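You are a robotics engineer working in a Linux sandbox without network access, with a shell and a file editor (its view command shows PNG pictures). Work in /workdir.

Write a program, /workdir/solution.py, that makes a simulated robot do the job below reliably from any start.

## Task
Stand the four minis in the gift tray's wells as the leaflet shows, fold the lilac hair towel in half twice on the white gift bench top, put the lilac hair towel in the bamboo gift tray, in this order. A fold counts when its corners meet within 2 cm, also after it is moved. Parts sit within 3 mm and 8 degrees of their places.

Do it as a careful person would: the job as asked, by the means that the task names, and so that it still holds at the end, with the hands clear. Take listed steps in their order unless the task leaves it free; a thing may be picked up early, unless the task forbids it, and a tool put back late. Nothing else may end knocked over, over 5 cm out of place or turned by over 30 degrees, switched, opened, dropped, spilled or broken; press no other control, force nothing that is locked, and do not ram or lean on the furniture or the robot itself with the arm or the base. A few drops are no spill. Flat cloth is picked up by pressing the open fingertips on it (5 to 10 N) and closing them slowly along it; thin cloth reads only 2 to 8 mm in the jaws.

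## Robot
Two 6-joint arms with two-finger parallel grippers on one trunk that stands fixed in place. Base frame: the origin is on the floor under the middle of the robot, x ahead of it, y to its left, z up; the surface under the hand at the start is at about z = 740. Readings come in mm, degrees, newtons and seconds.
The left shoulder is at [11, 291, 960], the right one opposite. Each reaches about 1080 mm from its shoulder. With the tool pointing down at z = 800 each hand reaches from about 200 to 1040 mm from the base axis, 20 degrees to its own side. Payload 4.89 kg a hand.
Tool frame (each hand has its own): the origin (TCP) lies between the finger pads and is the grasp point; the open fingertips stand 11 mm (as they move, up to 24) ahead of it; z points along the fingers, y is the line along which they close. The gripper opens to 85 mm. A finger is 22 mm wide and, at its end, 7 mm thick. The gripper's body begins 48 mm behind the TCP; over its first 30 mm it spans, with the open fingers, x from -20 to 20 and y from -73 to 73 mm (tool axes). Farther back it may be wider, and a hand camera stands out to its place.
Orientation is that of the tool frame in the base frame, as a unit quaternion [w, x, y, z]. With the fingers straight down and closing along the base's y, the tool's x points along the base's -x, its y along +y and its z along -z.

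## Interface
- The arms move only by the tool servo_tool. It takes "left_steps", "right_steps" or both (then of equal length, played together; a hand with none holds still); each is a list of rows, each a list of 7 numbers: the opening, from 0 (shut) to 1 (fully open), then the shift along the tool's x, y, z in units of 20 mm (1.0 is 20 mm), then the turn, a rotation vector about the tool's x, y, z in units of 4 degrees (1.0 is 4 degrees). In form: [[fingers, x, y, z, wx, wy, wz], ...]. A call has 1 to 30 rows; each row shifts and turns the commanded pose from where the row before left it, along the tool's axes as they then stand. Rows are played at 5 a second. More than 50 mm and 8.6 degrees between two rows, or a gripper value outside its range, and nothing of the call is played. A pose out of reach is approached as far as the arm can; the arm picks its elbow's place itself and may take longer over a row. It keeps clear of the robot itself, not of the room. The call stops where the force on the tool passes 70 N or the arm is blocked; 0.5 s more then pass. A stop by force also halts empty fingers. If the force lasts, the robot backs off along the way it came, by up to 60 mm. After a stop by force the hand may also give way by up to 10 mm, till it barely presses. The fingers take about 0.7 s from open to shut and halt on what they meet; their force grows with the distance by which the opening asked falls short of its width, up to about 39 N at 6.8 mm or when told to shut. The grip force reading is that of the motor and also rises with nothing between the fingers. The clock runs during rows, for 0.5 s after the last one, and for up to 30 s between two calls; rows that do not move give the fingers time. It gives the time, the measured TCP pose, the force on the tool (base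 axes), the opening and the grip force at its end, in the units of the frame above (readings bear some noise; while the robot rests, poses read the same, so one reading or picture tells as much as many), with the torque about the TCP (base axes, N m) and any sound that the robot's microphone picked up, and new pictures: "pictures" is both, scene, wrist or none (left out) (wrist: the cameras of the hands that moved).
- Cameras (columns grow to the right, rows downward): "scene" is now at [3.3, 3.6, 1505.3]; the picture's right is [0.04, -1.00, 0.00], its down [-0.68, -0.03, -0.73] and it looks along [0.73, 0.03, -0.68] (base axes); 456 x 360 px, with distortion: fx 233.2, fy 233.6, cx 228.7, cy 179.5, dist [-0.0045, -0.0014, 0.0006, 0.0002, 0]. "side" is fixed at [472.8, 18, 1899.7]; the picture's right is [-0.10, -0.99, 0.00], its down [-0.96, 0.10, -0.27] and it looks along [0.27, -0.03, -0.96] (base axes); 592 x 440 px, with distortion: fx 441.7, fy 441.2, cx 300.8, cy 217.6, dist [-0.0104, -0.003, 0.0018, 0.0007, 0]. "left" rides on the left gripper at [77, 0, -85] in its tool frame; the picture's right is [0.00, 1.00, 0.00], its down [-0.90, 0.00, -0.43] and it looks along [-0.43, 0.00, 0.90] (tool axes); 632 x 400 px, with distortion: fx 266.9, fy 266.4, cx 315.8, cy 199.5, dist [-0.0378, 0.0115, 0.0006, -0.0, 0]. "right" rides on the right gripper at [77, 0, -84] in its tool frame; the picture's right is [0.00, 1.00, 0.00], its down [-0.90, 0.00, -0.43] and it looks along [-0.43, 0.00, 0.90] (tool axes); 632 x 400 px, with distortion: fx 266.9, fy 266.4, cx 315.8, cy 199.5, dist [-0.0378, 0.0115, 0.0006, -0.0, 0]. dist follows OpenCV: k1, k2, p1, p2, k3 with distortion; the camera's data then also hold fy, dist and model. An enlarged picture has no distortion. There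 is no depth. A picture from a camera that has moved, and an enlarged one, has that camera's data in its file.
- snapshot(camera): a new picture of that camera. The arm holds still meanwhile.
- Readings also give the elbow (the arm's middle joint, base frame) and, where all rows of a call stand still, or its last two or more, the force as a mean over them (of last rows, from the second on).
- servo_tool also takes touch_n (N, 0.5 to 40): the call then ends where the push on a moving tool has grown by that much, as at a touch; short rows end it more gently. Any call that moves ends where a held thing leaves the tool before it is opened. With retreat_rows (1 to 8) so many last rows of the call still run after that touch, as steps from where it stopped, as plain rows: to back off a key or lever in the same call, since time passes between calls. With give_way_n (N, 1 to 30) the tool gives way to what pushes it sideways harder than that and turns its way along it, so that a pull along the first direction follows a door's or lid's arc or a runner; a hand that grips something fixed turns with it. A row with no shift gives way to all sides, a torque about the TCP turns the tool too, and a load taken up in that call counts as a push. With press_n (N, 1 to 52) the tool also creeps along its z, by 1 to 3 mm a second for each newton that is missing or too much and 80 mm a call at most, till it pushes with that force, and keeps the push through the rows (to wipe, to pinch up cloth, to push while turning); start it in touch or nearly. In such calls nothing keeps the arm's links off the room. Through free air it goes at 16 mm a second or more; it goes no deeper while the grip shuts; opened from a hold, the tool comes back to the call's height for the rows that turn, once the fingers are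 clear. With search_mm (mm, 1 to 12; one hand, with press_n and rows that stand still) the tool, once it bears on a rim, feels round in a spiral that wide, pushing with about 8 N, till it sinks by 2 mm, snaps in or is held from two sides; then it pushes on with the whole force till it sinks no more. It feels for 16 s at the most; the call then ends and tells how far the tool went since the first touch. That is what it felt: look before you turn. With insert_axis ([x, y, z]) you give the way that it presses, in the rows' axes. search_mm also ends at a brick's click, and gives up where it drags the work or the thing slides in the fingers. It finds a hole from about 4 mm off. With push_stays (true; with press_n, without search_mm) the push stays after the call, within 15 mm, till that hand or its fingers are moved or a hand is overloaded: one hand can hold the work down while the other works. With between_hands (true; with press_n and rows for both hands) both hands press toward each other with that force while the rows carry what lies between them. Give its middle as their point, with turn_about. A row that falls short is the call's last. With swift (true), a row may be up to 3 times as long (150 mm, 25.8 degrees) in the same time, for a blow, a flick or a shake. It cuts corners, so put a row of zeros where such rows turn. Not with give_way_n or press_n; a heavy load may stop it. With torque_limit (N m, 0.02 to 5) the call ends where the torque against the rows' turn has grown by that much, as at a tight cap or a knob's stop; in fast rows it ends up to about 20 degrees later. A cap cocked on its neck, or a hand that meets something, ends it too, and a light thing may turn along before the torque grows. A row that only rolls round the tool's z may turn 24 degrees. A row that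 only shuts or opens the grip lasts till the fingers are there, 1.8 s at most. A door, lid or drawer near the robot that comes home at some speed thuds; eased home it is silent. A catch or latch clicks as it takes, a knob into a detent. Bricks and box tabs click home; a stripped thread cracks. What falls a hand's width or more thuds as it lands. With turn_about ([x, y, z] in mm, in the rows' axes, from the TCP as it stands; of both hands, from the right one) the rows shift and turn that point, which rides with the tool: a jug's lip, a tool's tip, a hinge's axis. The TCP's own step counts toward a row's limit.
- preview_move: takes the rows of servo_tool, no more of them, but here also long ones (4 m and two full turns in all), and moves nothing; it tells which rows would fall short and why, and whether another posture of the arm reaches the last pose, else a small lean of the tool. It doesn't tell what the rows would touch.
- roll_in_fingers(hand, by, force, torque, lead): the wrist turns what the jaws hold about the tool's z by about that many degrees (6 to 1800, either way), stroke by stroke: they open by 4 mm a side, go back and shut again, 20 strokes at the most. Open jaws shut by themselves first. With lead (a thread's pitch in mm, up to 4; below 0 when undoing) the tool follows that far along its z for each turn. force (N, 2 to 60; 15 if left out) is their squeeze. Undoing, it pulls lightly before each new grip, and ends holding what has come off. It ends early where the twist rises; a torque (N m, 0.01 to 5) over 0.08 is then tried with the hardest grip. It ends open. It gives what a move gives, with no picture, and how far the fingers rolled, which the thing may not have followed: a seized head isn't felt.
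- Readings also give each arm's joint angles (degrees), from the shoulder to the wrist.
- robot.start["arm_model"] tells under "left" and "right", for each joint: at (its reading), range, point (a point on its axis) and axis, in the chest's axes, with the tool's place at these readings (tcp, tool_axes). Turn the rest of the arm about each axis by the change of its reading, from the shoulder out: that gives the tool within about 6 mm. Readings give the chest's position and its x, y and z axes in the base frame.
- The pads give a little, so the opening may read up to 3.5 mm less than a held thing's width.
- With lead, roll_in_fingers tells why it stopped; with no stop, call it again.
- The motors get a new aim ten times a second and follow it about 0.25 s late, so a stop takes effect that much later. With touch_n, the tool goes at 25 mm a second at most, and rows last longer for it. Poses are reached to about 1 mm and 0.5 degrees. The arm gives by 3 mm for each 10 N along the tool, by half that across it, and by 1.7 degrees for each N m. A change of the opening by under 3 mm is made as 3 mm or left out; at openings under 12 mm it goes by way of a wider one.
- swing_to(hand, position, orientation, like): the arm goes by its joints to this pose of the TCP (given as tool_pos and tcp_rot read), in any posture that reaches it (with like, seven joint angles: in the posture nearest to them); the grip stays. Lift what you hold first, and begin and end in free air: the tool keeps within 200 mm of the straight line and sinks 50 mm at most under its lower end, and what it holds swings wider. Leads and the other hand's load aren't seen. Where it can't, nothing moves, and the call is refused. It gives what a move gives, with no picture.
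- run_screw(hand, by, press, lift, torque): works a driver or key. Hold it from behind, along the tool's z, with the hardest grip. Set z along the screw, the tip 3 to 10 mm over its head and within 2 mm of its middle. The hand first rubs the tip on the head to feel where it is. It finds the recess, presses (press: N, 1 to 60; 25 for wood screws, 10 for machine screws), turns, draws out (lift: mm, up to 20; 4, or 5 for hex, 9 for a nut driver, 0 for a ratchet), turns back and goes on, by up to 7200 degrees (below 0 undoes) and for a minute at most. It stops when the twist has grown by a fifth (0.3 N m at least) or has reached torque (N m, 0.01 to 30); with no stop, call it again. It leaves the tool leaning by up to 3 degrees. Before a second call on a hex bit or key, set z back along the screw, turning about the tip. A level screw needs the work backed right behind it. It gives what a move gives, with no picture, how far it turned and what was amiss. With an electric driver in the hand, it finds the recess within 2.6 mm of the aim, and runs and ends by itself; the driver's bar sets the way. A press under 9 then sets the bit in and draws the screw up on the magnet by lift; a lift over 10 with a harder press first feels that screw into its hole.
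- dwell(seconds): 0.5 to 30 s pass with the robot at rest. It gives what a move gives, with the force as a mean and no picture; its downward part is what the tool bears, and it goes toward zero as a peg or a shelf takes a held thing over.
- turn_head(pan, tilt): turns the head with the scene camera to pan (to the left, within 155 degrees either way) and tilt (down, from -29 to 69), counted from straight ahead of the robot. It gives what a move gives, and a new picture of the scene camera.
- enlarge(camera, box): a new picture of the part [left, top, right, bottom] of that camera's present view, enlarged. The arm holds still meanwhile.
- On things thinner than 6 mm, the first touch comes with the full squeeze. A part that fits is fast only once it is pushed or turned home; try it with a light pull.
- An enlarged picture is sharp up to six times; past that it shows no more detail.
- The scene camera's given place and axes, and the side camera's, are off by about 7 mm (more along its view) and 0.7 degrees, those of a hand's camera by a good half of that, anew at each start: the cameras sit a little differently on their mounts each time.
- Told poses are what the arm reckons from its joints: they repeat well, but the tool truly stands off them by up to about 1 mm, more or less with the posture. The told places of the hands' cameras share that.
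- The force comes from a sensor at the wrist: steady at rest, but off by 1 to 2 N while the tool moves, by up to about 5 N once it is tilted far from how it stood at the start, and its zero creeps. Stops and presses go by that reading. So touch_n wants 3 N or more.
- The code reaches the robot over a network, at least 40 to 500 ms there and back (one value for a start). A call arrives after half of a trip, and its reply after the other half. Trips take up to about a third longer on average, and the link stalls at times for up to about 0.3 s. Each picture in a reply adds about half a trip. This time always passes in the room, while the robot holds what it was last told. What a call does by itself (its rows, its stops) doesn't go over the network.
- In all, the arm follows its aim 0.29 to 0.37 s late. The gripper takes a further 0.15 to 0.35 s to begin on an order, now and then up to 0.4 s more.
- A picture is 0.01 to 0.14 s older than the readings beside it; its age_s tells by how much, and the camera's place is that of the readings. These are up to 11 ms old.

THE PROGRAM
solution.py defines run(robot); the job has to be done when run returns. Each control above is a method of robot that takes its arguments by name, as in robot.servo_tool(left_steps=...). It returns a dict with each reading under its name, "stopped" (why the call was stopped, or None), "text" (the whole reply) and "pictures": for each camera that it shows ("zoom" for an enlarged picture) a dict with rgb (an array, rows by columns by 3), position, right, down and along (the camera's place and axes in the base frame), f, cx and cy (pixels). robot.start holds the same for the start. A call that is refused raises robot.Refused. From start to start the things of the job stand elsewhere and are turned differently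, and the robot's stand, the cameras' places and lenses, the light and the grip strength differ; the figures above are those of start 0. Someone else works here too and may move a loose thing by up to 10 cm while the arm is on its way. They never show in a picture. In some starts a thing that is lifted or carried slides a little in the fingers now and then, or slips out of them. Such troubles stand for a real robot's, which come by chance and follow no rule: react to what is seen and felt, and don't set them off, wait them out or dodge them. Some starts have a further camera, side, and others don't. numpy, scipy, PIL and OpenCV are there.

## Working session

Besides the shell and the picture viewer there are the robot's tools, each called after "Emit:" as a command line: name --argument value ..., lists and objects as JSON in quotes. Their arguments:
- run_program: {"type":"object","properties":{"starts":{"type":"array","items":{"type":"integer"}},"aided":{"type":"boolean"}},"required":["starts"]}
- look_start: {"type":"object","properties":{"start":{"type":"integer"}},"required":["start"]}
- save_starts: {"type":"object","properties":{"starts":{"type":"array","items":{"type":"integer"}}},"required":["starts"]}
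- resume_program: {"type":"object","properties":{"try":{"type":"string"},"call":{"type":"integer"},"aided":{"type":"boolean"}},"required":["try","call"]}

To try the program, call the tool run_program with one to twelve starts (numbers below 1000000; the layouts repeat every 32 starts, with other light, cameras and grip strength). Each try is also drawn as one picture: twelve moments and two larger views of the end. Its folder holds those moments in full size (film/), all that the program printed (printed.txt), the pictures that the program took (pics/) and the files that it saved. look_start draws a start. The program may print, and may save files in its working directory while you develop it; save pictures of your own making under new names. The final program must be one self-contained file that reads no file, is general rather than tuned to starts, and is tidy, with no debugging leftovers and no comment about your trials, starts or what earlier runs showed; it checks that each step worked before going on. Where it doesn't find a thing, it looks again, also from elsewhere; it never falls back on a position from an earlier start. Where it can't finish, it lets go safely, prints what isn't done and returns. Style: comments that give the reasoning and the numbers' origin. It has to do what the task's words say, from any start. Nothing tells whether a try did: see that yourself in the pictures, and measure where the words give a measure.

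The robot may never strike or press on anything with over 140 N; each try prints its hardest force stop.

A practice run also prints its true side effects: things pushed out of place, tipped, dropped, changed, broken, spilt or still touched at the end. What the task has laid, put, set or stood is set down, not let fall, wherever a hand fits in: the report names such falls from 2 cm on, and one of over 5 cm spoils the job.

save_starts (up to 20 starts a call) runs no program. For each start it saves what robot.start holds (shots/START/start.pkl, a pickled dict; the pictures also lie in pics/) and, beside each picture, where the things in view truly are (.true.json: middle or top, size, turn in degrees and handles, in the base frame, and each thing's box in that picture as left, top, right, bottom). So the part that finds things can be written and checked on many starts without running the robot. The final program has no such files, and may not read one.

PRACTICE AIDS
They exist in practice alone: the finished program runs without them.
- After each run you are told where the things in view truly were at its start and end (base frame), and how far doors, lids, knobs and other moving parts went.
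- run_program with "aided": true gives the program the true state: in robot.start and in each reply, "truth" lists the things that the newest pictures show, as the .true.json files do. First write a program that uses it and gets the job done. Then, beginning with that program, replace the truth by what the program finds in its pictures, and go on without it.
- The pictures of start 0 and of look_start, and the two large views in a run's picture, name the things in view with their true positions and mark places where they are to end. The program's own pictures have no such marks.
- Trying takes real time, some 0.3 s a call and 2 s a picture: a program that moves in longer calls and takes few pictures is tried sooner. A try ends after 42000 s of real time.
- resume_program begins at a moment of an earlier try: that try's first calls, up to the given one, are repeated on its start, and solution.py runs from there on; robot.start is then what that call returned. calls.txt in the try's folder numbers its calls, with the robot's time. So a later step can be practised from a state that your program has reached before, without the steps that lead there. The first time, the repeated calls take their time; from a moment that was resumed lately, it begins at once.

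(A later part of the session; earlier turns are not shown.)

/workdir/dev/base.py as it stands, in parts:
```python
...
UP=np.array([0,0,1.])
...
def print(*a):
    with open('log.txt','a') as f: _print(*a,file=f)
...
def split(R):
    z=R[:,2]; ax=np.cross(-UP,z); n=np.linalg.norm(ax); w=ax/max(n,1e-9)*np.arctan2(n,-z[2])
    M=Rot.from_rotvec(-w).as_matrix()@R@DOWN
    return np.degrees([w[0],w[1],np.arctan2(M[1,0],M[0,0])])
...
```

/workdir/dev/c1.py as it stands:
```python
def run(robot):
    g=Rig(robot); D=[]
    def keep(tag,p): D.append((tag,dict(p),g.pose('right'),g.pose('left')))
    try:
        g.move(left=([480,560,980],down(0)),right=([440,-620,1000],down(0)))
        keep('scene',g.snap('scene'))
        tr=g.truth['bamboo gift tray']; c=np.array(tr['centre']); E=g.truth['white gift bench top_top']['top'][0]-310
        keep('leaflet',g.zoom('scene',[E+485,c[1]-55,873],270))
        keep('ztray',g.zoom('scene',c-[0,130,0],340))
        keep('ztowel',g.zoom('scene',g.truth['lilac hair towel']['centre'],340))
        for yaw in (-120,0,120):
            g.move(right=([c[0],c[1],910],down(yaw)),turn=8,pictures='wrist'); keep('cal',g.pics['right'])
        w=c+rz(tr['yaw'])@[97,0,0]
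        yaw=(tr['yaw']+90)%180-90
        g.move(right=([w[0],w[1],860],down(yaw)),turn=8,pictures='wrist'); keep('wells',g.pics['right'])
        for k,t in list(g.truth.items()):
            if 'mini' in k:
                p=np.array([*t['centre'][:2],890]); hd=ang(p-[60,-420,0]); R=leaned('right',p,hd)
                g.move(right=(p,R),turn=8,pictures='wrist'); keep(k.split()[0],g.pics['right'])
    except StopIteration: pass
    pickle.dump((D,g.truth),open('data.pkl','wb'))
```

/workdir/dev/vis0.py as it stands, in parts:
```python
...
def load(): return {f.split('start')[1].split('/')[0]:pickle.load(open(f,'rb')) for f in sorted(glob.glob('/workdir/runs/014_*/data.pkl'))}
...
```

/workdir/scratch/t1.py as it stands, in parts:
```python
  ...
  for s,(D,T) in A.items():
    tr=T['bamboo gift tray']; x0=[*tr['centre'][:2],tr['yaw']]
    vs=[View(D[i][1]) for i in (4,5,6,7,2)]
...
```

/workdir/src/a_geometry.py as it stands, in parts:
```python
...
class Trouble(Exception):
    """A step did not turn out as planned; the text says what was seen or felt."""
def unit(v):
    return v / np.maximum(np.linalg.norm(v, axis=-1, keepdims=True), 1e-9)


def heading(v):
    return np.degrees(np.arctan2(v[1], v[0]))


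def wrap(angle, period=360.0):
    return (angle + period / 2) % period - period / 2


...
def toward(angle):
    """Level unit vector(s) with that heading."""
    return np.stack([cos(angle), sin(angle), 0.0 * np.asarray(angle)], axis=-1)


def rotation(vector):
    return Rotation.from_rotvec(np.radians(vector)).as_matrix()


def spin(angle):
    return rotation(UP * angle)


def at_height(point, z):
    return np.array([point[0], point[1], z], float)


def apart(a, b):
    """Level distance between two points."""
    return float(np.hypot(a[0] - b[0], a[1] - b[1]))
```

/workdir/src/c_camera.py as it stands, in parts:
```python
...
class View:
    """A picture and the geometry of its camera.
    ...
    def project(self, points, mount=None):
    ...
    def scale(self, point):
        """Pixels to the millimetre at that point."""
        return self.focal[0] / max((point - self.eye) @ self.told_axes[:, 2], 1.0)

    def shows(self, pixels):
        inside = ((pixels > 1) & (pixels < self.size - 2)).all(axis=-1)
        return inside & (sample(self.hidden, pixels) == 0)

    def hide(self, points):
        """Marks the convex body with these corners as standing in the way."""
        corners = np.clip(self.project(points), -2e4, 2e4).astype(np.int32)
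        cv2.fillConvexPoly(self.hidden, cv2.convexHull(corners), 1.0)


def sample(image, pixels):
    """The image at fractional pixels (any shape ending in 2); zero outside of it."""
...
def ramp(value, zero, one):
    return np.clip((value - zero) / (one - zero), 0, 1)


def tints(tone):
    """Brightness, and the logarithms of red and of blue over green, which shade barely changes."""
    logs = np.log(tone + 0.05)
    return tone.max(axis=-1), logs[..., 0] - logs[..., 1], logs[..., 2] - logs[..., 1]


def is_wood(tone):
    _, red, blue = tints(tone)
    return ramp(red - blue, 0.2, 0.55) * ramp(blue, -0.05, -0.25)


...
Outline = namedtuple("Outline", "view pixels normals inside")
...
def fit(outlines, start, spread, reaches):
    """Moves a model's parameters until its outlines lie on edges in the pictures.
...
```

View /workdir/scratch/m.png

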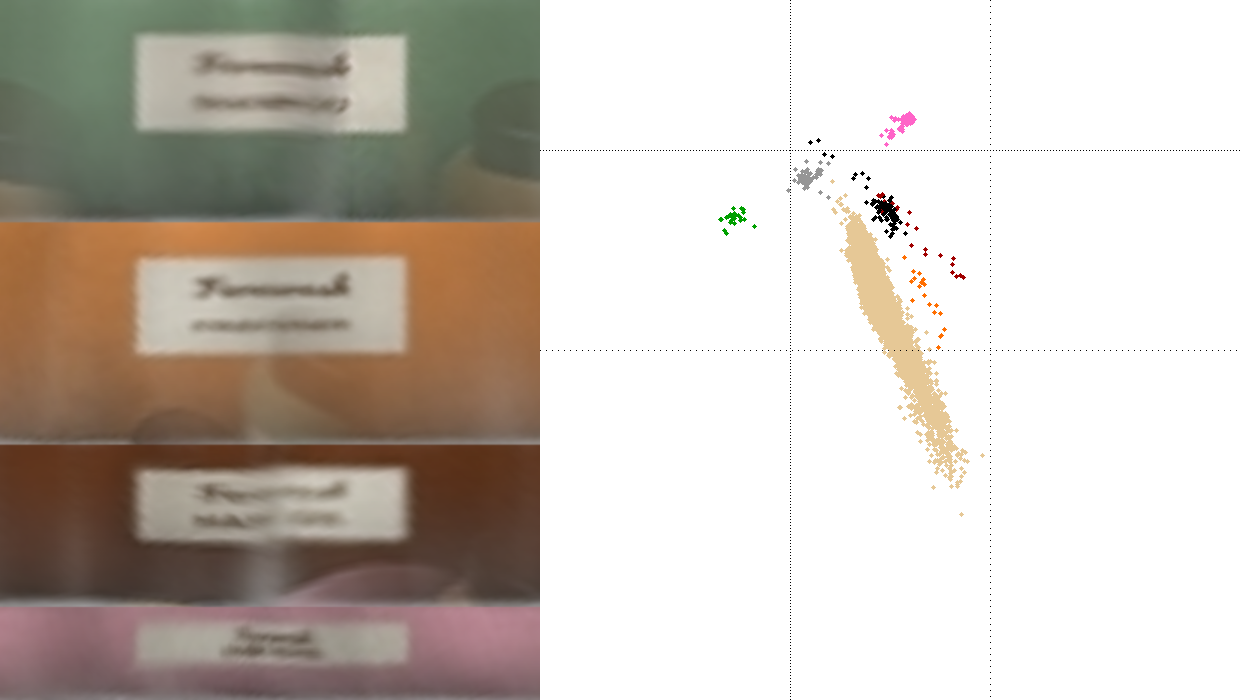

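```bash
cd /workdir && cat > src/b_arms.py <<'EOF'


# ---------------------------------------------------------------------------------------------
# Arms
# ---------------------------------------------------------------------------------------------

HANDS = ("left", "right")
SIDE = {"left": 1, "right": -1}
OPEN = 85.0
FINGERS_DOWN = np.diag([-1.0, 1.0, -1.0])

# From the robot's arm model: where each arm turns, its sideways and wrist offsets, and the tool's length.
SHOULDER = {hand: np.array([60.0, 420.0 * SIDE[hand], 960.0]) for hand in HANDS}
ARM_OFFSET, WRIST_OFFSET, TOOL_LENGTH = 134.0, 100.0, 242.0
STRETCH_LIMIT = 800.0              # the two long links make 817; this leaves the elbow a little bent
ROLL_LIMIT = 165.0                 # the last joint ends at 175

# Rest places that leave the head camera a free view of the bench.
REST = {"left": np.array([480.0, 560.0, 980.0]), "right": np.array([440.0, -620.0, 1000.0])}

# A tool pose with the opening to ask for; None keeps what is there.
Aim = namedtuple("Aim", "point axes opening", defaults=(None, None))


def pointing(yaw, lean=0.0, lean_heading=0.0):
    """Tool axes: fingers down, turned by `yaw`, then swung by `lean` to point toward `lean_heading`."""
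    return rotation(toward(lean_heading - 90) * lean) @ spin(yaw) @ FINGERS_DOWN


def tip_ahead(opening):
    """How far the fingertips stand ahead of the TCP: 24 shut, 22 half open, 11 open."""
    return 24 - 13 * (opening / OPEN) ** 2.5


def tips_at(point, axes, opening=None):
    """The aim that brings the tips of the shut fingers to the point."""
    return Aim(point - tip_ahead(0) * axes[:, 2], axes, opening)


def arm_heading(hand, point, axes):
    wrist = point - TOOL_LENGTH * axes[:, 2] - SHOULDER[hand]
    return heading(wrist) + SIDE[hand] * np.degrees(np.arcsin(min(1, ARM_OFFSET / np.hypot(*wrist[:2]))))


def lean_and_yaw(hand, point, axes):
    """The tool's lean (a level rotation vector) and its yaw, counted within the wrist's own range.

    Moves interpolate these three numbers, so they never turn through the wrist's end stop.
    """
    hinge = np.cross(-UP, axes[:, 2])
    lean = unit(hinge) * np.degrees(np.arctan2(np.linalg.norm(hinge), -axes[2, 2]))
    yaw = heading((rotation(-lean) @ axes @ FINGERS_DOWN)[:, 0])
    ahead = arm_heading(hand, point, axes)
    return at_height(lean, ahead + wrap(yaw - ahead))


def stretch(hand, point, axes):
    """The distance that the arm's two long links have to span for this tool pose."""
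    ahead = toward(arm_heading(hand, point, axes))
    link = unit(np.cross(axes[:, 2], np.cross(UP, ahead)))
    end = point - TOOL_LENGTH * axes[:, 2] - WRIST_OFFSET * link - SHOULDER[hand]
    return np.hypot(end @ ahead, end[2])


def reachable(hand, point, axes):
    roll = lean_and_yaw(hand, point, axes)[2] - arm_heading(hand, point, axes)
    return stretch(hand, point, axes) < STRETCH_LIMIT and abs(roll) < ROLL_LIMIT


def within_reach(hand, point, axes):
    """These tool axes, leaned away from the shoulder as far as it takes to reach the point."""
    hinge = toward(heading(point - SHOULDER[hand]) - 90)
    for lean in range(60):
        leaned = rotation(hinge * lean) @ axes
        if stretch(hand, point, leaned) < STRETCH_LIMIT - 10:
            break
    return leaned


def finger_sections(opening):
    """A finger from its tip back, as (z, half width in x, inner y, outer y) in tool axes.

    The ends are from the robot's description, the steps between from the hand camera's picture.
    """
    tip, gap = tip_ahead(opening), opening / 2
    return np.array([[tip, 11, gap, gap + 8], [tip - 12, 12, gap, gap + 15], [tip - 38, 13, gap, gap + 19],
                     [tip - 50, 20, gap, gap + 34], [-48, 20, gap, 52 + gap / 2], [-78, 20, 0, 73]])


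class Arms:
    """Moves the hands along straight lines between aims and keeps the newest readings."""

    def __init__(self, robot):
        self.robot = robot
        self.readings = dict(robot.start)
        self.opening = {hand: min(OPEN, self.width(hand)) for hand in HANDS}

    def call(self, control, **arguments):
        try:
            reply = getattr(self.robot, control)(**arguments)
        except self.robot.Refused as refusal:
            raise Trouble(f"{control} was refused: {refusal}") from refusal
        self.readings.update(reply)
        return reply

    def point(self, hand):
        return np.array(self.readings[hand + "_tool_pos"], float)

    def axes(self, hand):
        return Rotation.from_quat(np.roll(self.readings[hand + "_tcp_rot"], -1)).as_matrix()

    def width(self, hand):
        return self.readings[hand + "_width"]

    def move(self, ways, step=45.0, turn=8.0, **options):
        """Takes each hand through its list of aims, all in step, by `step` and `turn` a row at most.

        Returns whether a touch (`touch_n`) ended the move; any other stop raises Trouble.
        """
        paths = {hand: [Aim(self.point(hand), self.axes(hand), self.opening[hand])] for hand in ways}
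        for aims in zip(*ways.values()):
            legs = {}
            for hand, aim in zip(ways, aims):
                last = paths[hand][-1]
                axes = last.axes if aim.axes is None else aim.axes
                begin = np.r_[last.point, lean_and_yaw(hand, last.point, last.axes)]
                change = np.r_[aim.point, lean_and_yaw(hand, aim.point, axes)] - begin
                legs[hand] = begin, change, last.opening if aim.opening is None else aim.opening
            count = 1 + int(max(max(np.linalg.norm(change[:3]) / step, np.linalg.norm(change[3:]) / turn)
                                for _, change, _ in legs.values()))
            for hand, (begin, change, opening) in legs.items():
                for pose in begin + change * np.linspace(0, 1, count + 1)[1:, None]:
                    axes = rotation(pose[3:] * LEVEL) @ pointing(pose[5])
                    paths[hand].append(Aim(pose[:3], axes, opening))
        for first in range(1, len(next(iter(paths.values()))), 30):     # a call takes 30 rows
            if self.play({hand: path[first:first + 30] for hand, path in paths.items()}, options):
                return True
        return False

    def play(self, paths, options):
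        steps = {}
        for hand, path in paths.items():
            point, axes = self.point(hand), self.axes(hand)
            rows = steps[hand + "_steps"] = []
            for aim in path:
                turned = np.degrees(Rotation.from_matrix(axes.T @ aim.axes).as_rotvec())
                rows.append(np.r_[aim.opening / OPEN, (aim.point - point) @ axes / 20, turned / 4].tolist())
                point, axes = aim.point, aim.axes
            self.opening[hand] = path[-1].opening
        stopped = self.call("servo_tool", **steps, **options)["stopped"]
        if stopped and "touch_n" in options and "left the tool" not in stopped:
            debug("touch:", stopped)
            return True
        if stopped:
            raise Trouble(stopped)
        for hand, path in paths.items():
            # A row out of reach ends the call without a stop, so the pose itself is checked.
            if np.linalg.norm(self.point(hand) - path[-1].point) > (20 if "press_n" in options else 8):
                debug(self.readings["text"])
                raise Trouble(f"the {hand} hand fell short of {np.round(path[-1].point)}")
        return False

    def grip(self, hands, openings, **options):
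        """Plays these openings, one a row, with the hands standing still."""
        rows = [[opening / OPEN, 0, 0, 0, 0, 0, 0] for opening in openings]
        self.opening.update({hand: openings[-1] for hand in hands})
        self.call("servo_tool", **{hand + "_steps": rows for hand in hands}, **options)

    def settle(self, hand, point, axes):
        """One move lands within about a millimetre; repeating it takes out most of the rest."""
        for _ in range(4):
            self.move({hand: [Aim(point, axes)]}, step=15)
            debug("settle", np.round(self.point(hand) - point, 2))
            if apart(self.point(hand), point) < 0.2:
                break

    def rise(self, hand, z):
        """Straight up to that height, leaning where the arm's reach calls for it."""
        if self.point(hand)[2] < z - 2:
            points = np.linspace(self.point(hand), at_height(self.point(hand), z), 4)[1:]
            self.move({hand: [Aim(p, within_reach(hand, p, self.axes(hand))) for p in points]})

    def rest(self, *hands):
        for hand in hands:
            self.rise(hand, BENCH_Z + 150)
        self.move({hand: [Aim(REST[hand], pointing(0))] for hand in hands})
EOF
cat >> src/c_camera.py <<'EOF'


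class Eyes:
    """Takes pictures with the head camera ("scene") and the hand cameras."""

    def __init__(self, arms):
        self.arms = arms
        self.mounts = {camera: np.zeros(6) for camera in ("scene", *HANDS)}
        self.newest = {}

    def view(self, camera, picture):
        white = self.newest[camera].white if camera in self.newest else None
        view = View(picture, self.mounts[camera], white)
        if camera in HANDS:
            point, axes = self.arms.point(camera), self.arms.axes(camera)
            sections = finger_sections(self.arms.width(camera)) + [2, 2, -2, 2]     # a margin all round
            for side in (-1, 1):
                for pair in zip(sections, sections[1:]):
                    corners = [(x, side * y, z) for z, half, *ys in pair for x in (-half, half) for y in ys]
                    view.hide(point + np.array(corners) @ axes.T)
        return view

    def look(self, camera):
        picture = self.arms.call("snapshot", camera=camera)["pictures"][camera]
        self.newest[camera] = self.view(camera, picture)
        return self.newest[camera]

    def close_up(self, camera, points):
        """A new, enlarged picture that holds these points; the camera stands as at its last look."""
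        whole = self.newest[camera]
        pixels = whole.project(points)
        low, high = pixels.min(axis=0), pixels.max(axis=0)
        half = whole.size * np.clip(((high - low) / whole.size).max(), 1 / 6, 1) / 2    # sharp up to six times
        middle = np.clip((low + high) / 2, half, whole.size - half)
        box = [int(round(edge)) for edge in (*(middle - half), *(middle + half))]
        return self.view(camera, self.arms.call("enlarge", camera=camera, box=box)["pictures"]["zoom"])


def box_around(centre, half):
    return centre + np.array([(x, y, z) for x in (-1, 1) for y in (-1, 1) for z in (-1, 1)]) * half


def level_grid(xs, ys, z):
    """Points at height z, with x along the first index and y along the second."""
    return np.stack(np.meshgrid(xs, ys, [z], indexing="ij"), axis=-1)[:, :, 0].astype(float)
EOF
cat > src/d_tray.py <<'EOF'


# ---------------------------------------------------------------------------------------------
# Finding the tray and the bench's edge
# ---------------------------------------------------------------------------------------------

class Tray:
    """The tray's pose. In its own axes the row of wells runs along y on the +x side.

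    The sizes are measured in hand camera pictures; heights count from the bench.
    """

    HALF, INNER, RIM, FLOOR, BLOCK = 135.0, 129.3, 32.0, 6.0, 24.0
    WELL_X = 98.2
    WELLS = ((93.2, 17.7), (32.1, 17.7), (-26.0, 13.7), (-88.1, 24.7))      # y and radius
    BAY_X, BAY_HALF = -31.5, (96.5, 128.0)                                  # the towel's compartment

    def __init__(self, x, y, yaw):
        self.pose = np.array([x, y, yaw])
        self.centre, self.yaw, self.axes = np.array([x, y, BENCH_Z]), yaw, spin(yaw)

    def world(self, points):
        return np.asarray(points) @ self.axes.T + self.centre

    def local(self, points):
        return (points - self.centre) @ self.axes

    def well(self, index):
        """The middle of that well's floor."""
        return self.world([self.WELL_X, self.WELLS[index][0], self.FLOOR])

    def corners(self, margin=0.0):
        return self.world(box_around(UP * self.RIM / 2, [self.HALF + margin, self.HALF + margin, self.RIM / 2]))

    def edges(self, eye, silhouette):
        """Points and directions, in tray axes, of the silhouette or of all clear edges seen from the eye."""
        eye = self.local(eye)
        points, directions = [], []
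        along = np.linspace(-0.93, 0.93, 32)[:, None]
        for side in (0, 90, 180, 270):
            out, ahead = toward(side), toward(side + 90)
            if silhouette:
                lines = [(self.HALF, 0 if eye @ out > self.HALF else self.RIM)]
            else:
                # A wall's other edge counts only where the wall is seen wide enough to tell the two apart.
                lines = [(self.HALF, self.RIM)]
                if eye @ out > self.HALF + 0.2 * eye[2]:
                    lines.append((self.HALF, 0))
                if eye @ out < self.INNER - 0.2 * eye[2]:
                    lines.append((self.INNER, self.RIM))
            for half, height in lines:
                points.append(half * (out + along * ahead) + UP * height)
                directions.append(np.tile(ahead, (len(along), 1)))
        if not silhouette:
            angles = np.arange(0, 360, 9.0)
            for y, radius in self.WELLS:
                points.append(toward(angles) * radius + [self.WELL_X, y, self.BLOCK])
                directions.append(toward(angles + 90))
        return np.vstack(points), np.vstack(directions)


class Bench:
    """The bench's near edge, as a frame: x counts inward from the edge and y runs along it."""

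    def __init__(self, x, yaw):
        self.origin, self.yaw, self.axes = X * x, yaw, spin(yaw)

    def world(self, points):
        return np.asarray(points) @ self.axes.T + self.origin

    def local(self, points):
        return (points - self.origin) @ self.axes


def outward(view, points, directions):
    """Picture normals of a curve that runs anticlockwise as seen from above."""
    along = view.project(points + directions) - view.project(points - directions)
    return unit(along[:, ::-1] * [-1, 1])


def tray_outline(view, x, reach, mount_of=lambda x: None):
    """The tray's outline for the pose x[:3]. Wide searches use the silhouette, which has no look-alikes."""
    tray, wide = Tray(*x[:3]), reach > 3
    points, directions = tray.edges(view.eye, wide)
    return Outline(view, lambda p: view.project(Tray(*p[:3]).world(points), mount_of(p)),
                   outward(view, tray.world(points), directions @ tray.axes.T), is_wood if wide else None)


def fit_tray(view, tray, reaches):
    pose, support = fit(lambda x, reach: [tray_outline(view, x, reach)], tray.pose, [20, 20, 10], reaches)
    return Tray(*pose), support


def spot_tray(view):
    """The wooden square of the tray's size with the least wood around it; its yaw is known only modulo 90."""
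    cell, middle = 4.0, np.array([850.0, -100.0, BENCH_Z + Tray.RIM / 2])
    steps = np.arange(-720, 720, cell)
    side = int(2 * Tray.HALF / cell) | 1
    best, found = 0.25 * side ** 2, None
    for yaw in range(0, 90, 3):
        points = level_grid(steps, steps, 0) @ spin(yaw).T + middle
        pixels = view.project(points)
        wood = (2 * is_wood(sample(view.tone, pixels)) - 1) * view.shows(pixels)
        inside, wider = (cv2.boxFilter(wood, -1, (n, n), normalize=False) for n in (side, side + 10))
        score = 2 * inside - wider
        if score.max() > best:
            best, found = score.max(), Tray(*points.reshape(-1, 3)[score.argmax(), :2], yaw)
    return found


def find_tray(view):
    """The tray in a sharp picture, with the side that its wells are on; None if it is not seen."""
    rough = spot_tray(view)
    if rough is None:
        return None
    square, _ = fit_tray(view, rough, (16, 6))
    scores = {}
    for quarter in (0, 90, 180, 270):
        # Wells are darker than the wood between them.
        tray = Tray(*square.pose[:2], wrap(square.yaw + quarter))
        ring = toward(np.arange(0, 360, 15.0))
        rims = [view.project(tray.world([ring * (radius + offset) + [Tray.WELL_X, y, Tray.BLOCK]
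                                         for y, radius in Tray.WELLS])) for offset in (-4, 5)]
        inner, outer = (sample(view.tone, rim)[..., 0] + 0.05 for rim in rims)
        scores[tray] = (np.log(outer / inner) * view.shows(rims[0]) * view.shows(rims[1])).sum()
    debug("well side", np.round(list(scores.values()), 1))
    return max(scores, key=scores.get)


def spot_bench(view, tray):
    """The bench's near edge in a view from above it: the first long straight step on this side of the tray."""
    depths, cell = np.arange(350.0, tray.centre[0] - 100, 2.0), 2.0
    widths = view.eye[1] + np.arange(-300, 300, 6.0)
    yaws = np.arange(-10, 10.1, 0.5)
    strength = []
    for yaw in yaws:
        points = level_grid(depths, widths, BENCH_Z)
        points[..., 0] -= np.tan(np.radians(yaw)) * (points[..., 1] - view.eye[1])
        pixels = view.project(points)
        light, red, blue = tints(sample(view.tone, pixels))
        plain = view.shows(pixels) & (np.hypot(red, blue) < 0.2)
        drop = np.clip(np.log((light[2:] + 0.05) / (light[:-2] + 0.05)), -0.15, 0.15) * plain[2:] * plain[:-2]
        strength.append(drop.sum(axis=1) / 0.15)
    strength = np.array(strength)
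    profile = strength.max(axis=0)
    if profile.max() < 15:      # 15 samples make 9 cm of clear edge
        return None
    last = np.flatnonzero(profile > max(15, 0.5 * profile.max()))[-1]
    index = max(last - 10, 0) + profile[max(last - 10, 0):last + 1].argmax()
    yaw = yaws[strength[:, index].argmax()]
    return Bench(depths[index] + cell + np.tan(np.radians(yaw)) * view.eye[1], yaw)


def calibrate(hand_views, head_views, tray, bench):
    """Fits the tray, the bench's edge and the mounts of both cameras to all the views at once.

    Views with the wrist at different turns separate the hand camera's place from the tray's.
    The head camera then has to agree with them. The mounts are corrected in place.
    """
    cameras = [(view, slice(5, 11)) for view in hand_views] + [(view, slice(11, 17)) for view in head_views]
    line = level_grid([0], np.arange(-500, 560, 8.0), BENCH_Z)[0]

    def outlines(x, reach):
        for view, part in cameras:
            yield tray_outline(view, x, reach, lambda p, part=part: p[part])
            # From in front, the lower edge of the top looks much like the upper one.
            if reach <= 6 or view.eye[0] > x[3]:
                yield Outline(view, lambda p, v=view, part=part: v.project(Bench(*p[3:5]).world(line), p[part]),
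                              outward(view, bench.world(line), -Y), None)

    # The mounts' spreads are the errors that the robot's description gives.
    spread = [30, 30, 10] + [20, 2] + [3, 3, 4, 0.3, 0.3, 0.3] + [5, 5, 9, 0.5, 0.5, 0.5]
    start = np.r_[tray.pose, bench.origin[0], bench.yaw, np.zeros(12)]
    x, support = fit(outlines, start, spread, (30, 14, 6, 3, 2))
    hand_views[0].mount[:], head_views[0].mount[:] = x[5:11], x[11:17]
    debug("calibrated", np.round(x, 2), support)
    return Tray(*x[:3]), Bench(*x[3:5])
EOF
cat > src/e_minis_seen.py <<'EOF'


# ---------------------------------------------------------------------------------------------
# Finding the minis
# ---------------------------------------------------------------------------------------------

# The colour limits lie midway between the measured tints of neighbouring materials. Bamboo keeps
# near red = 0.06 - 0.45 blue in light and shade; the orange and brown plastics are redder than that.

def is_green(tone):
    _, red, blue = tints(tone)
    return ramp(red, -0.04, -0.10) * ramp(blue, -0.03, -0.10)


def is_orange(tone):
    light, red, blue = tints(tone)
    return ramp(red + 0.45 * blue, 0.08, 0.13) * ramp(blue, -0.18, -0.27) * ramp(light, 0.45, 0.58)


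def is_brown(tone):
    light, red, blue = tints(tone)
    return ramp(red + 0.45 * blue, 0.07, 0.12) * ramp(blue, 0.03, -0.04) * ramp(light, 0.64, 0.52)


def is_pink(tone):
    _, red, blue = tints(tone)
    return ramp(red, 0.12, 0.20) * ramp(blue, -0.07, -0.01) * ramp(blue, 0.22, 0.16)


# Sizes are measured in hand camera pictures, as heights above the foot: where the straight body
# ends, where the cap begins and where the label lies. `hold` is the TCP's height in the grip: the
# pads lie on the straight body while the fingertips stay above the tray's rim.
Mini = namedtuple("Mini", "name well colour cap_colour radius cap_radius shoulder neck height label hold")

# The leaflet's steps 2 to 5, in order. It shows every label facing the jar's end of the row.
MINIS = (Mini("green shampoo", 0, is_green, is_brown, 17.0, 12.5, 69, 75, 89, (33, 59), 62),
         Mini("orange conditioner", 1, is_orange, is_brown, 17.0, 12.5, 69, 75, 89, (33, 59), 62),
         Mini("brown hair oil", 2, is_brown, is_brown, 13.0, 9.7, 50, 55, 69, (24, 43), 52),
         Mini("pink hair mask", 3, is_pink, is_pink, 23.9, 23.7, 30, 31, 46, (14, 24), 51))
LABEL_YAW = -90.0                  # in the tray's axes
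BEVEL = 1.4                        # of the foot and of the cap's top

Stance = namedtuple("Stance", "foot axis")


def middle_of(mini, stance):
    return stance.foot + stance.axis * mini.height / 2


def is_upright(stance):
    return stance.axis[2] > cos(20)


def girth(axis, angles):
    """Unit vectors around an axis."""
    first = unit(np.cross(Y, axis) if abs(axis[1]) < 0.7 else np.cross(axis, UP))
    return toward(angles) @ np.array([first, np.cross(axis, first), axis])


def solids(mini, stance):
    """Points on the body and on the cap; each of the two is convex."""
    body = ((mini.radius - BEVEL, 0), (mini.radius, BEVEL), (mini.radius, mini.shoulder), (mini.cap_radius, mini.neck))
    cap = ((mini.cap_radius, mini.neck), (mini.cap_radius, mini.height - BEVEL), (mini.cap_radius - BEVEL, mini.height))
    around = girth(stance.axis, np.arange(0, 360, 5.0))
    return [np.vstack([stance.foot + around * r + stance.axis * z for r, z in rings]) for rings in (body, cap)]


def silhouette(view, points):
    """Points two pixels apart on the outline of a convex solid, with their outward picture normals."""
    pixels = view.project(points).astype(np.float32)
    hull = cv2.convexHull(pixels, returnPoints=False)[:, 0]
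    hull = np.r_[hull, hull[0]]
    sides = np.diff(pixels[hull], axis=0)
    lengths = np.r_[0, np.cumsum(np.linalg.norm(sides, axis=1))]
    count = int(np.clip(lengths[-1] / 2, 8, 300))
    places = np.interp(np.linspace(0, lengths[-1], count, endpoint=False), lengths, np.arange(len(hull)))
    index, part = places.astype(int), places[:, None] % 1
    return points[hull[index]] * (1 - part) + points[hull[index + 1]] * part, unit(sides[index, ::-1] * [1, -1])


def fit_mini(views, mini, stance, spread, reaches, axes=np.eye(3)):
    """Refines a stance on the mini's outline. `spread` allows shifts along and turns about `axes`."""
    middle = middle_of(mini, stance)

    def moved(points, x):
        return (points - middle) @ rotation(axes @ x[3:]).T + middle + axes @ x[:3]

    def outlines(x, reach):
        turn = rotation(axes @ x[3:])
        for view in views:
            body, cap = (silhouette(view, moved(solid, x)) for solid in solids(mini, stance))
            # Whichever of the two is nearer to the camera covers part of the other's outline.
            cap_in_front = (view.eye - stance.foot) @ stance.axis > mini.neck
            front = view.project((cap if cap_in_front else body)[0]).astype(np.float32)
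            for (points, normals), colour, behind in ((body, mini.colour, cap_in_front),
                                                      (cap, mini.cap_colour, not cap_in_front)):
                free = np.array([not behind or cv2.pointPolygonTest(front, tuple(pixel), True) < -2
                                 for pixel in view.project(points)])
                own = (points[free] - moved(middle, x)) @ turn + middle
                yield Outline(view, lambda p, v=view, own=own: v.project(moved(own, p)), normals[free],
                              colour if reach > 3 else None)

    x, support = fit(outlines, np.zeros(6), spread, reaches)
    return Stance(moved(stance.foot, x), rotation(axes @ x[3:]) @ stance.axis), support


def colour_match(view, mini, feet, axis):
    """For each foot, how well the colours fit a mini there: 1 if its whole visible skin matches, -1 if none."""
    around = girth(axis, np.arange(0, 360, 20.0))
    rings = [(mini.radius, z, around, False) for z in np.arange(4, mini.shoulder + 1, 6.5)]
    rings += [(mini.cap_radius, z, around, True) for z in np.arange(mini.neck + 3, mini.height, 6.5)]
    rings += [(r, mini.height, around * 0 + axis, True) for r in np.arange(mini.cap_radius - 2.5, 0, -6.5)]
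    body, cap = (np.float32(2 * colour(view.tone) - 1) for colour in (mini.colour, mini.cap_colour))
    total, weight = np.zeros(len(feet)), np.zeros(len(feet))
    for radius, z, normals, on_cap in rings:
        points = feet[:, None] + around * radius + axis * z
        area = np.maximum((unit(view.eye - points) * normals).sum(axis=2), 0) * radius
        pixels = view.project(points)
        match = sample(cap if on_cap else body, pixels) * view.shows(pixels)
        if mini.label[0] - 3 < z < mini.label[1] + 3:       # the label may cover this band
            match, area = np.maximum(match, 0), area / 3
        total += (match * area).sum(axis=1)
        weight += area.sum(axis=1)
    return total / weight


def spot_mini(view, mini, middles, axes):
    """The best matching stance among these middles and axes, and its match."""
    near = max(3, int(view.scale(middles.mean(axis=0)) * mini.radius)) | 1
    coloured = cv2.dilate(cv2.blur(np.float32(mini.colour(view.tone)), (3, 3)), np.ones((2 * near + 1,) * 2))
    middles = middles[sample(coloured, view.project(middles)) > 0.7]
    best, found = -1.0, None
    for axis in axes if len(middles) else ():
        feet = middles - axis * mini.height / 2
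        match = colour_match(view, mini, feet, axis)
        if match.max() > best:
            best, found = match.max(), Stance(feet[match.argmax()], axis)
    return found, best


def label_votes(view, mini, stance):
    """For each degree round an upright mini, the evidence for label (+) or bare body (-) there."""
    around = toward(np.arange(360.0))
    heights = np.linspace(*mini.label, 14)[:, None, None]
    points = stance.foot + around * mini.radius + stance.axis * heights
    pixels = view.project(points)
    light, red, blue = tints(sample(view.tone, pixels))
    # The label's cream is near (0.04, -0.07); the nearest body tint, the green, is 0.2 away.
    cream = ramp(np.hypot(red - 0.04, blue + 0.07), 0.14, 0.07) * ramp(light, 0.25, 0.35)
    bare = np.maximum(mini.colour(sample(view.tone, pixels)), ramp(red, 0.15, 0.22) * (mini.colour is not is_green))
    # Weigh by the pixels that each patch covers, and leave out the limbs, where the bench blurs in.
    facing = around @ unit((view.eye - stance.foot) * LEVEL)
    area = np.maximum((unit(view.eye - points) * around).sum(axis=2) - 0.12, 0) * ramp(facing, 0.3, 0.5)
    return ((cream - bare) * area * view.shows(pixels)).mean(axis=0) * view.scale(stance.foot) ** 2


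def label_heading(votes):
    """The way that the label faces, and by how much that may be off. A label covers half the girth."""
    half = np.sign(np.round(cos(np.arange(360.0)), 6))
    scores = np.array([votes @ np.roll(half, angle) for angle in range(360)])
    best = int(scores.argmax())
    close = wrap(np.flatnonzero(scores >= scores[best] - 2 * np.abs(votes).max()) - best)
    return wrap(best + (close.max() + close.min()) / 2), (close.max() - close.min()) / 2
EOF
cat > scratch/common.py <<'EOF'
import glob,pickle,time,json
debug=lambda *a:None
for f in sorted(glob.glob('/workdir/src/[a-y]_*.py')): exec(compile(open(f).read(),f,'exec'))
np.set_printoptions(precision=2,suppress=True,linewidth=220)
A={f.split('start')[1].split('/')[0]:pickle.load(open(f,'rb')) for f in sorted(glob.glob('/workdir/runs/014_*/data.pkl'))}
class FakeArms:
    def set(s,pose,w=85.): s.p=pose; s.w=w
    def point(s,h): return s.p[0]
    def axes(s,h): return s.p[1]
    def width(s,h): return s.w
def views(D):
    fa=FakeArms(); e=Eyes(fa); out=[]
    for i,(tag,p,pr,pl) in enumerate(D):
        cam='scene' if i<4 else 'right'; fa.set(pr); v=e.view(cam,p); out.append(v)
        if i in (0,): e.newest[cam]=v
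    return out
def bgr(v): return np.clip(v.tone*210,0,255).astype(np.uint8)[...,::-1].copy()
EOF
cat > scratch/t3.py <<'EOF'
exec(open('/workdir/scratch/common.py').read())
for s,(D,T) in A.items():
    t0=time.time(); V=views(D); tr=T['bamboo gift tray']; x0=np.array([*tr['centre'][:2],tr['yaw']]); E=T['white gift bench top_top']['top'][0]-310
    debug=lambda *a:print('   ',*a)
    r=spot_tray(V[0]); t=find_tray(V[5]); b=[spot_bench(v,t) for v in V[4:7]]
    print(s,'rough',r.pose-x0,'wrist',t.pose-x0,'bench',[bb and (round(bb.origin[0]-E),bb.yaw) for bb in b])
    t,b=calibrate(V[4:7],V[2:4],t,Bench(E+4,0.5))
    print('  cal',t.pose-x0,'E',round(b.origin[0]-E,1),round(b.yaw,2),'time',round(time.time()-t0,1)); t0=time.time()
    debug=lambda *a:None
    for k,m in enumerate(MINIS):
        tt=[t for n,t in T.items() if n.startswith(m.name.split()[0])][0]; c=np.array([*tt['centre'][:2],740]); vw=V[[d[0] for d in D].index(m.name.split()[0])]
        g=level_grid(np.arange(E,E+500,4.),np.arange(-800,100,4.),740+m.height/2).reshape(-1,3)
        s1,q1=spot_mini(V[2],m,g,[UP]); s1b,u1=fit_mini([V[2]],m,s1,[9,9,.3,.01,.01,.01],(4,2))
        s2,q2=spot_mini(vw,m,g,[UP]); s2b,u2=fit_mini([vw],m,s2,[9,9,.3,.01,.01,.01],(6,3,2))
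        l=[label_heading(vo) for vo in (label_votes(V[2],m,s1b),label_votes(vw,m,s2b))]
        print('   ',m.name[:5],(s1b.foot-c)[:2],round(q1,2),round(u1,2),'|',(s2b.foot-c)[:2],round(q2,2),round(u2,2),'label',[(float(wrap(a-tt['yaw']+90)),float(d)) for a,d in l])
    print('  time',round(time.time()-t0,1))
EOF
python scratch/t3.py 2>&1 | sed 's/np.float64//g'
```

```text
    well side [-6.7 -4.6 45.1 -3.5]
13 rough [-13.5   11.83 182.  ] wrist [-0.71  1.2   0.95] bench [(0, (0.0)), None, (2, (0.0))]
    calibrated [ 770.42 -118.52  -94.77  600.08    0.12    0.61   -0.96   -4.47    0.13   -0.01    0.17    3.39   -4.66   -1.1     0.29    0.33   -0.35] 0.9611476389719068
  cal [-0.58  0.48  0.23] E 0.1 0.12 time 3.0
    green [ 0.78 -0.18] 0.61 0.88 | [ 5.02 -0.39] 0.33 0.31 label [(-2.5, 1.5), (64.5, 66.5)]
    orang [0.87 0.23] 0.53 0.83 | [-0.15  0.12] 0.46 0.88 label [(-1.5, 1.5), (-0.5, 1.5)]
    brown [ 1.25 -0.51] 0.75 0.91 | [ 0.52 -0.2 ] 0.52 0.76 label [(-14.0, 27.0), (17.0, 42.0)]
    pink  [ 1.15 -0.07] 0.89 0.8 | [-0.05  0.42] 0.91 0.64 label [(-3.5, 2.5), (-22.0, 47.0)]
  time 1.3
    well side [-4.  -7.3 -3.  38.5]
18 rough [ 0.99  9.34 89.  ] wrist [-5.41 -2.87 -0.63] bench [(3, (-0.5)), None, (7, (-0.5))]
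    calibrated [ 762.87 -226.41  -85.5   598.56    0.38   -0.85    0.96   -0.37   -0.4     0.56   -0.57   -7.47  -18.29   -3.43   -1.33    0.86   -0.16] 0.8543516873889876
  cal [-0.13 -0.41  0.5 ] E -1.4 0.38 time 2.9
    green [ 4.11 -2.25] 0.36 0.82 | [ 0.7  -0.33] 0.15 0.79 label [(-24.5, 26.5), (7.0, 40.0)]
    orang [ 4.28 -2.36] 0.1 0.7 | [ 0.27 -0.13] 0.32 0.87 label [(-13.0, 29.0), (17.5, 40.5)]
    brown [ 3.66 -2.58] 0.73 0.88 | [ 0.05 -0.68] 0.39 0.78 label [(1.5, 2.5), (-2.0, 2.0)]
    pink  [ 2.19 -4.94] 0.8 0.58 | [ 1.15 -0.83] 0.85 0.61 label [(-9.0, 27.0), (98.0, 21.0)]
  time 1.0
    well side [-5.3 -2.9 43.4 -4.4]
19 rough [ -2.96   4.7  179.  ] wrist [ 2.61  0.09 -0.02] bench [(4, (-0.5)), None, (1, (-0.5))]
    calibrated [ 817.17 -274.01  -91.49  597.43    0.68    1.82   -2.11    1.03   -0.23   -0.17   -0.47   -5.1   -11.37  -11.22   -0.6     0.39   -0.38] 0.8790996784565916
  cal [1.17 0.99 0.51] E -2.6 0.68 time 3.0
    green [4.98 0.84] 0.35 0.87 | [0.75 1.23] 0.11 0.85 label [(-23.5, 26.5), (0.5, 39.5)]
    orang [ 4.33 -0.36] 0.46 0.84 | [0.16 1.15] 0.2 0.84 label [(1.0, 2.0), (-31.5, 39.5)]
    brown [ 5.37 -2.56] 0.49 0.89 | [1.06 0.65] 0.38 0.73 label [(3.5, 1.5), (3.5, 1.5)]
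    pink  [ 4.55 -3.47] 0.8 0.73 | [0.87 0.87] 0.84 0.59 label [(-0.5, 2.5), (-24.5, 47.5)]
  time 1.2
    well side [-3.1 -5.6 36.1 -2. ]
33 rough [-19.34   1.42 181.  ] wrist [ 0.95 -5.14 -0.23] bench [(-7, (0.5)), None, (0, (-0.5))]
    calibrated [ 819.11 -136.91 -100.11  600.63   -0.14    0.85   -1.79    6.38   -0.49    0.31   -0.11   -0.38   -8.84   18.36   -0.07    0.06    0.16] 0.967511371020143
  cal [ 0.11  1.09 -0.11] E 0.6 -0.14 time 3.0
    green [ 0.02 -0.27] 0.59 0.79 | [0.77 0.32] 0.32 0.81 label [(-1.5, 1.5), (-2.0, 2.0)]
    orang [-0.08  0.38] 0.43 0.79 | [-0.27  0.88] 0.23 0.88 label [(0.5, 1.5), (-5.5, 6.5)]
    brown [0.09 0.06] 0.66 0.83 | [-0.09  0.56] 0.29 0.8 label [(-1.5, 1.5), (-31.5, 37.5)]
    pink  [-0.15 -0.18] 0.82 0.64 | [0.73 0.94] 0.82 0.67 label [(0.5, 26.5), (27.0, 49.0)]
  time 1.1
    well side [-2.5  3.7  4.9  4.6]
34 rough [-10.   7. 179.] wrist [-5.52 -7.51 -0.48] bench [(6, (0.0)), None, (13, (-0.5))]
    calibrated [ 880.41 -322.77 -179.56  651.67   -0.24    0.61    2.5    -9.71    0.17    0.17    0.15    4.14   -4.99   -4.88   -0.11    0.14    0.17] 0.8861834654586637
  cal [ 0.41  0.23 -0.56] E 1.7 -0.24 time 2.7
    green [-0.14 -0.67] 0.02 0.83 | [ 5.08 -1.67] 0.49 0.29 label [(-19.0, 28.0), (3.5, 37.5)]
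    orang [-0.91 -0.38] 0.41 0.73 | [-0.91 -0.21] 0.4 0.88 label [(-1.0, 26.0), (22.5, 40.5)]
    brown [-85.17 -69.26] 0.42 0.31 | [ 0.01 -0.8 ] 0.46 0.71 label [(-89.5, 179.5), (1.5, 1.5)]
    pink  [-0.29 -0.4 ] 0.91 0.72 | [-0.23  0.6 ] 0.88 0.61 label [(-4.0, 3.0), (-19.0, 49.0)]
  time 0.7
    well side [-2.8 -5.   2.5 49.9]
4 rough [ -3.53 -11.82  92.  ] wrist [2.17 2.9  0.3 ] bench [(6, (0.0)), None, (0, (0.0))]
    calibrated [ 803.33 -174.73  -88.83  602.85   -0.14   -2.2    -0.15    1.72   -0.03   -0.1    -0.04    1.13   -1.47   16.68    0.73   -0.36    0.28] 0.9312539783577339
  cal [1.33 0.27 0.17] E 2.8 -0.14 time 2.0
    green [2.21 0.87] 0.56 0.82 | [ 6.8  -1.16] 0.57 0.33 label [(3.0, 2.0), (-16.5, 37.5)]
    orang [1.71 1.47] 0.48 0.75 | [ 0.41 -0.26] 0.38 0.83 label [(-0.5, 1.5), (-0.5, 1.5)]
    brown [3.12 0.75] 0.62 0.73 | [5.29 2.16] 0.38 0.52 label [(2.5, 1.5), (-62.0, 39.0)]
    pink  [1.37 0.17] 0.81 0.73 | [ 2.06 -0.04] 0.84 0.66 label [(-1.5, 1.5), (-0.5, 1.5)]
  time 0.6
    well side [-5.5 -2.3 44.9 -3.8]
41 rough [-11. -15.  89.] wrist [ 0.41  0.37 -0.52] bench [(4, (-0.5)), None, (-1, (0.5))]
    calibrated [ 837.33 -249.58  -89.26  600.77   -0.3    -2.02    0.22   -0.77    0.01    0.1     0.04   -1.6    -3.62    3.39    0.16   -0.55    0.18] 0.8983818770226537
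  cal [ 0.33 -0.58 -0.26] E 0.8 -0.3 time 2.0
    green [ 0.3  -0.34] 0.57 0.78 | [3.21 0.85] 0.54 0.33 label [(-18.5, 28.5), (8.5, 39.5)]
    orang [ 0.92 -0.34] 0.46 0.79 | [0.64 0.25] 0.25 0.88 label [(0.0, 2.0), (0.0, 2.0)]
    brown [ 1.  -1.5] 0.77 0.97 | [ 0.94 -0.64] 0.48 0.69 label [(-15.5, 26.5), (11.5, 41.5)]
    pink  [ 1.13 -1.22] 0.84 0.78 | [1.33 0.95] 0.89 0.66 label [(1.5, 1.5), (1.0, 2.0)]
  time 0.8
    well side [51.1 -4.7  1.1 -1.2]
48 rough [ 21. -19. -90.] wrist [5.06 3.02 0.31] bench [(2, (0.0)), None, (-7, (0.5))]
    calibrated [ 809.27 -225.18   89.74  648.9     0.2    -5.26   -4.72   -4.15    0.18    0.29    0.24   -1.01   -4.37   12.44   -0.34   -0.5    -0.05] 0.915
  cal [ 0.27 -0.18 -0.26] E -1.1 0.2 time 2.0
    green [ 1.94 -1.31] 0.54 0.89 | [ 5.22 -0.62] 0.17 0.34 label [(-3.5, 1.5), (0.0, 5.0)]
    orang [ 1.8  -1.22] 0.66 0.74 | [ 0.05 -0.35] 0.45 0.88 label [(-2.5, 3.5), (-4.0, 38.0)]
    brown [ 2.12 -0.26] 0.7 0.9 | [0.54 0.51] 0.47 0.77 label [(-2.0, 2.0), (-1.0, 1.0)]
    pink  [ 2.22 -1.16] 0.84 0.84 | [1.09 0.07] 0.88 0.53 label [(-16.5, 26.5), (15.0, 45.0)]
  time 0.8
    well side [-9.2 -9.6 23.3 -0.9]
6 rough [ 13.04   5.73 180.  ] wrist [-6.24  1.86  0.36] bench [(5, (0.5)), None, (10, (0.0))]
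    calibrated [ 820.66 -180.04  -92.81  599.42    0.34    4.52    0.88   -6.89   -0.21   -0.13    0.      1.29   -1.45    9.74   -0.17    0.22   -0.72] 0.9395085066162571
  cal [-0.34  0.96  0.19] E -0.6 0.34 time 1.9
    green [ 2.88 -0.5 ] 0.59 0.87 | [0.22 0.72] 0.32 0.83 label [(-0.5, 1.5), (0.5, 1.5)]
    orang [2.63 0.61] 0.74 0.84 | [0.88 1.45] 0.41 0.89 label [(7.0, 6.0), (1.5, 2.5)]
    brown [1.84 0.49] 0.73 0.75 | [0.96 0.63] 0.5 0.74 label [(-0.5, 1.5), (-39.5, 45.5)]
    pink  [ 3.59 -1.58] 0.83 0.64 | [1.8  0.29] 0.84 0.56 label [(-10.5, 26.5), (22.0, 51.0)]
  time 0.7
    well side [-5.2 -4.1 45.4 -3.4]
7 rough [24. -9. 91.] wrist [ 2.48 -3.6   0.5 ] bench [(-2, (0.0)), None, (2, (0.0))]
    calibrated [ 790.81 -183.14  -90.33  599.41    0.34    4.29   -2.44   -1.43   -0.16   -0.23   -0.15   -1.37    4.06    6.55    0.04   -0.11   -0.14] 0.9209860935524652
  cal [ 0.81 -0.14  0.67] E -0.6 0.34 time 2.3
    green [ 2.37 -0.83] 0.53 0.76 | [ 5.67 -1.12] 0.4 0.34 label [(2.5, 1.5), (-50.0, 49.0)]
    orang [2.32 1.03] 0.48 0.8 | [1.4  0.07] 0.38 0.91 label [(-1.5, 1.5), (-2.0, 2.0)]
    brown [2.17 0.74] 0.69 0.88 | [-38.59  95.69] 0.66 0.4 label [(0.5, 1.5), (18.5, 32.5)]
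    pink  [2.93 0.53] 0.93 0.84 | [1.53 0.22] 0.93 0.69 label [(1.5, 26.5), (23.5, 46.5)]
  time 1.1
```

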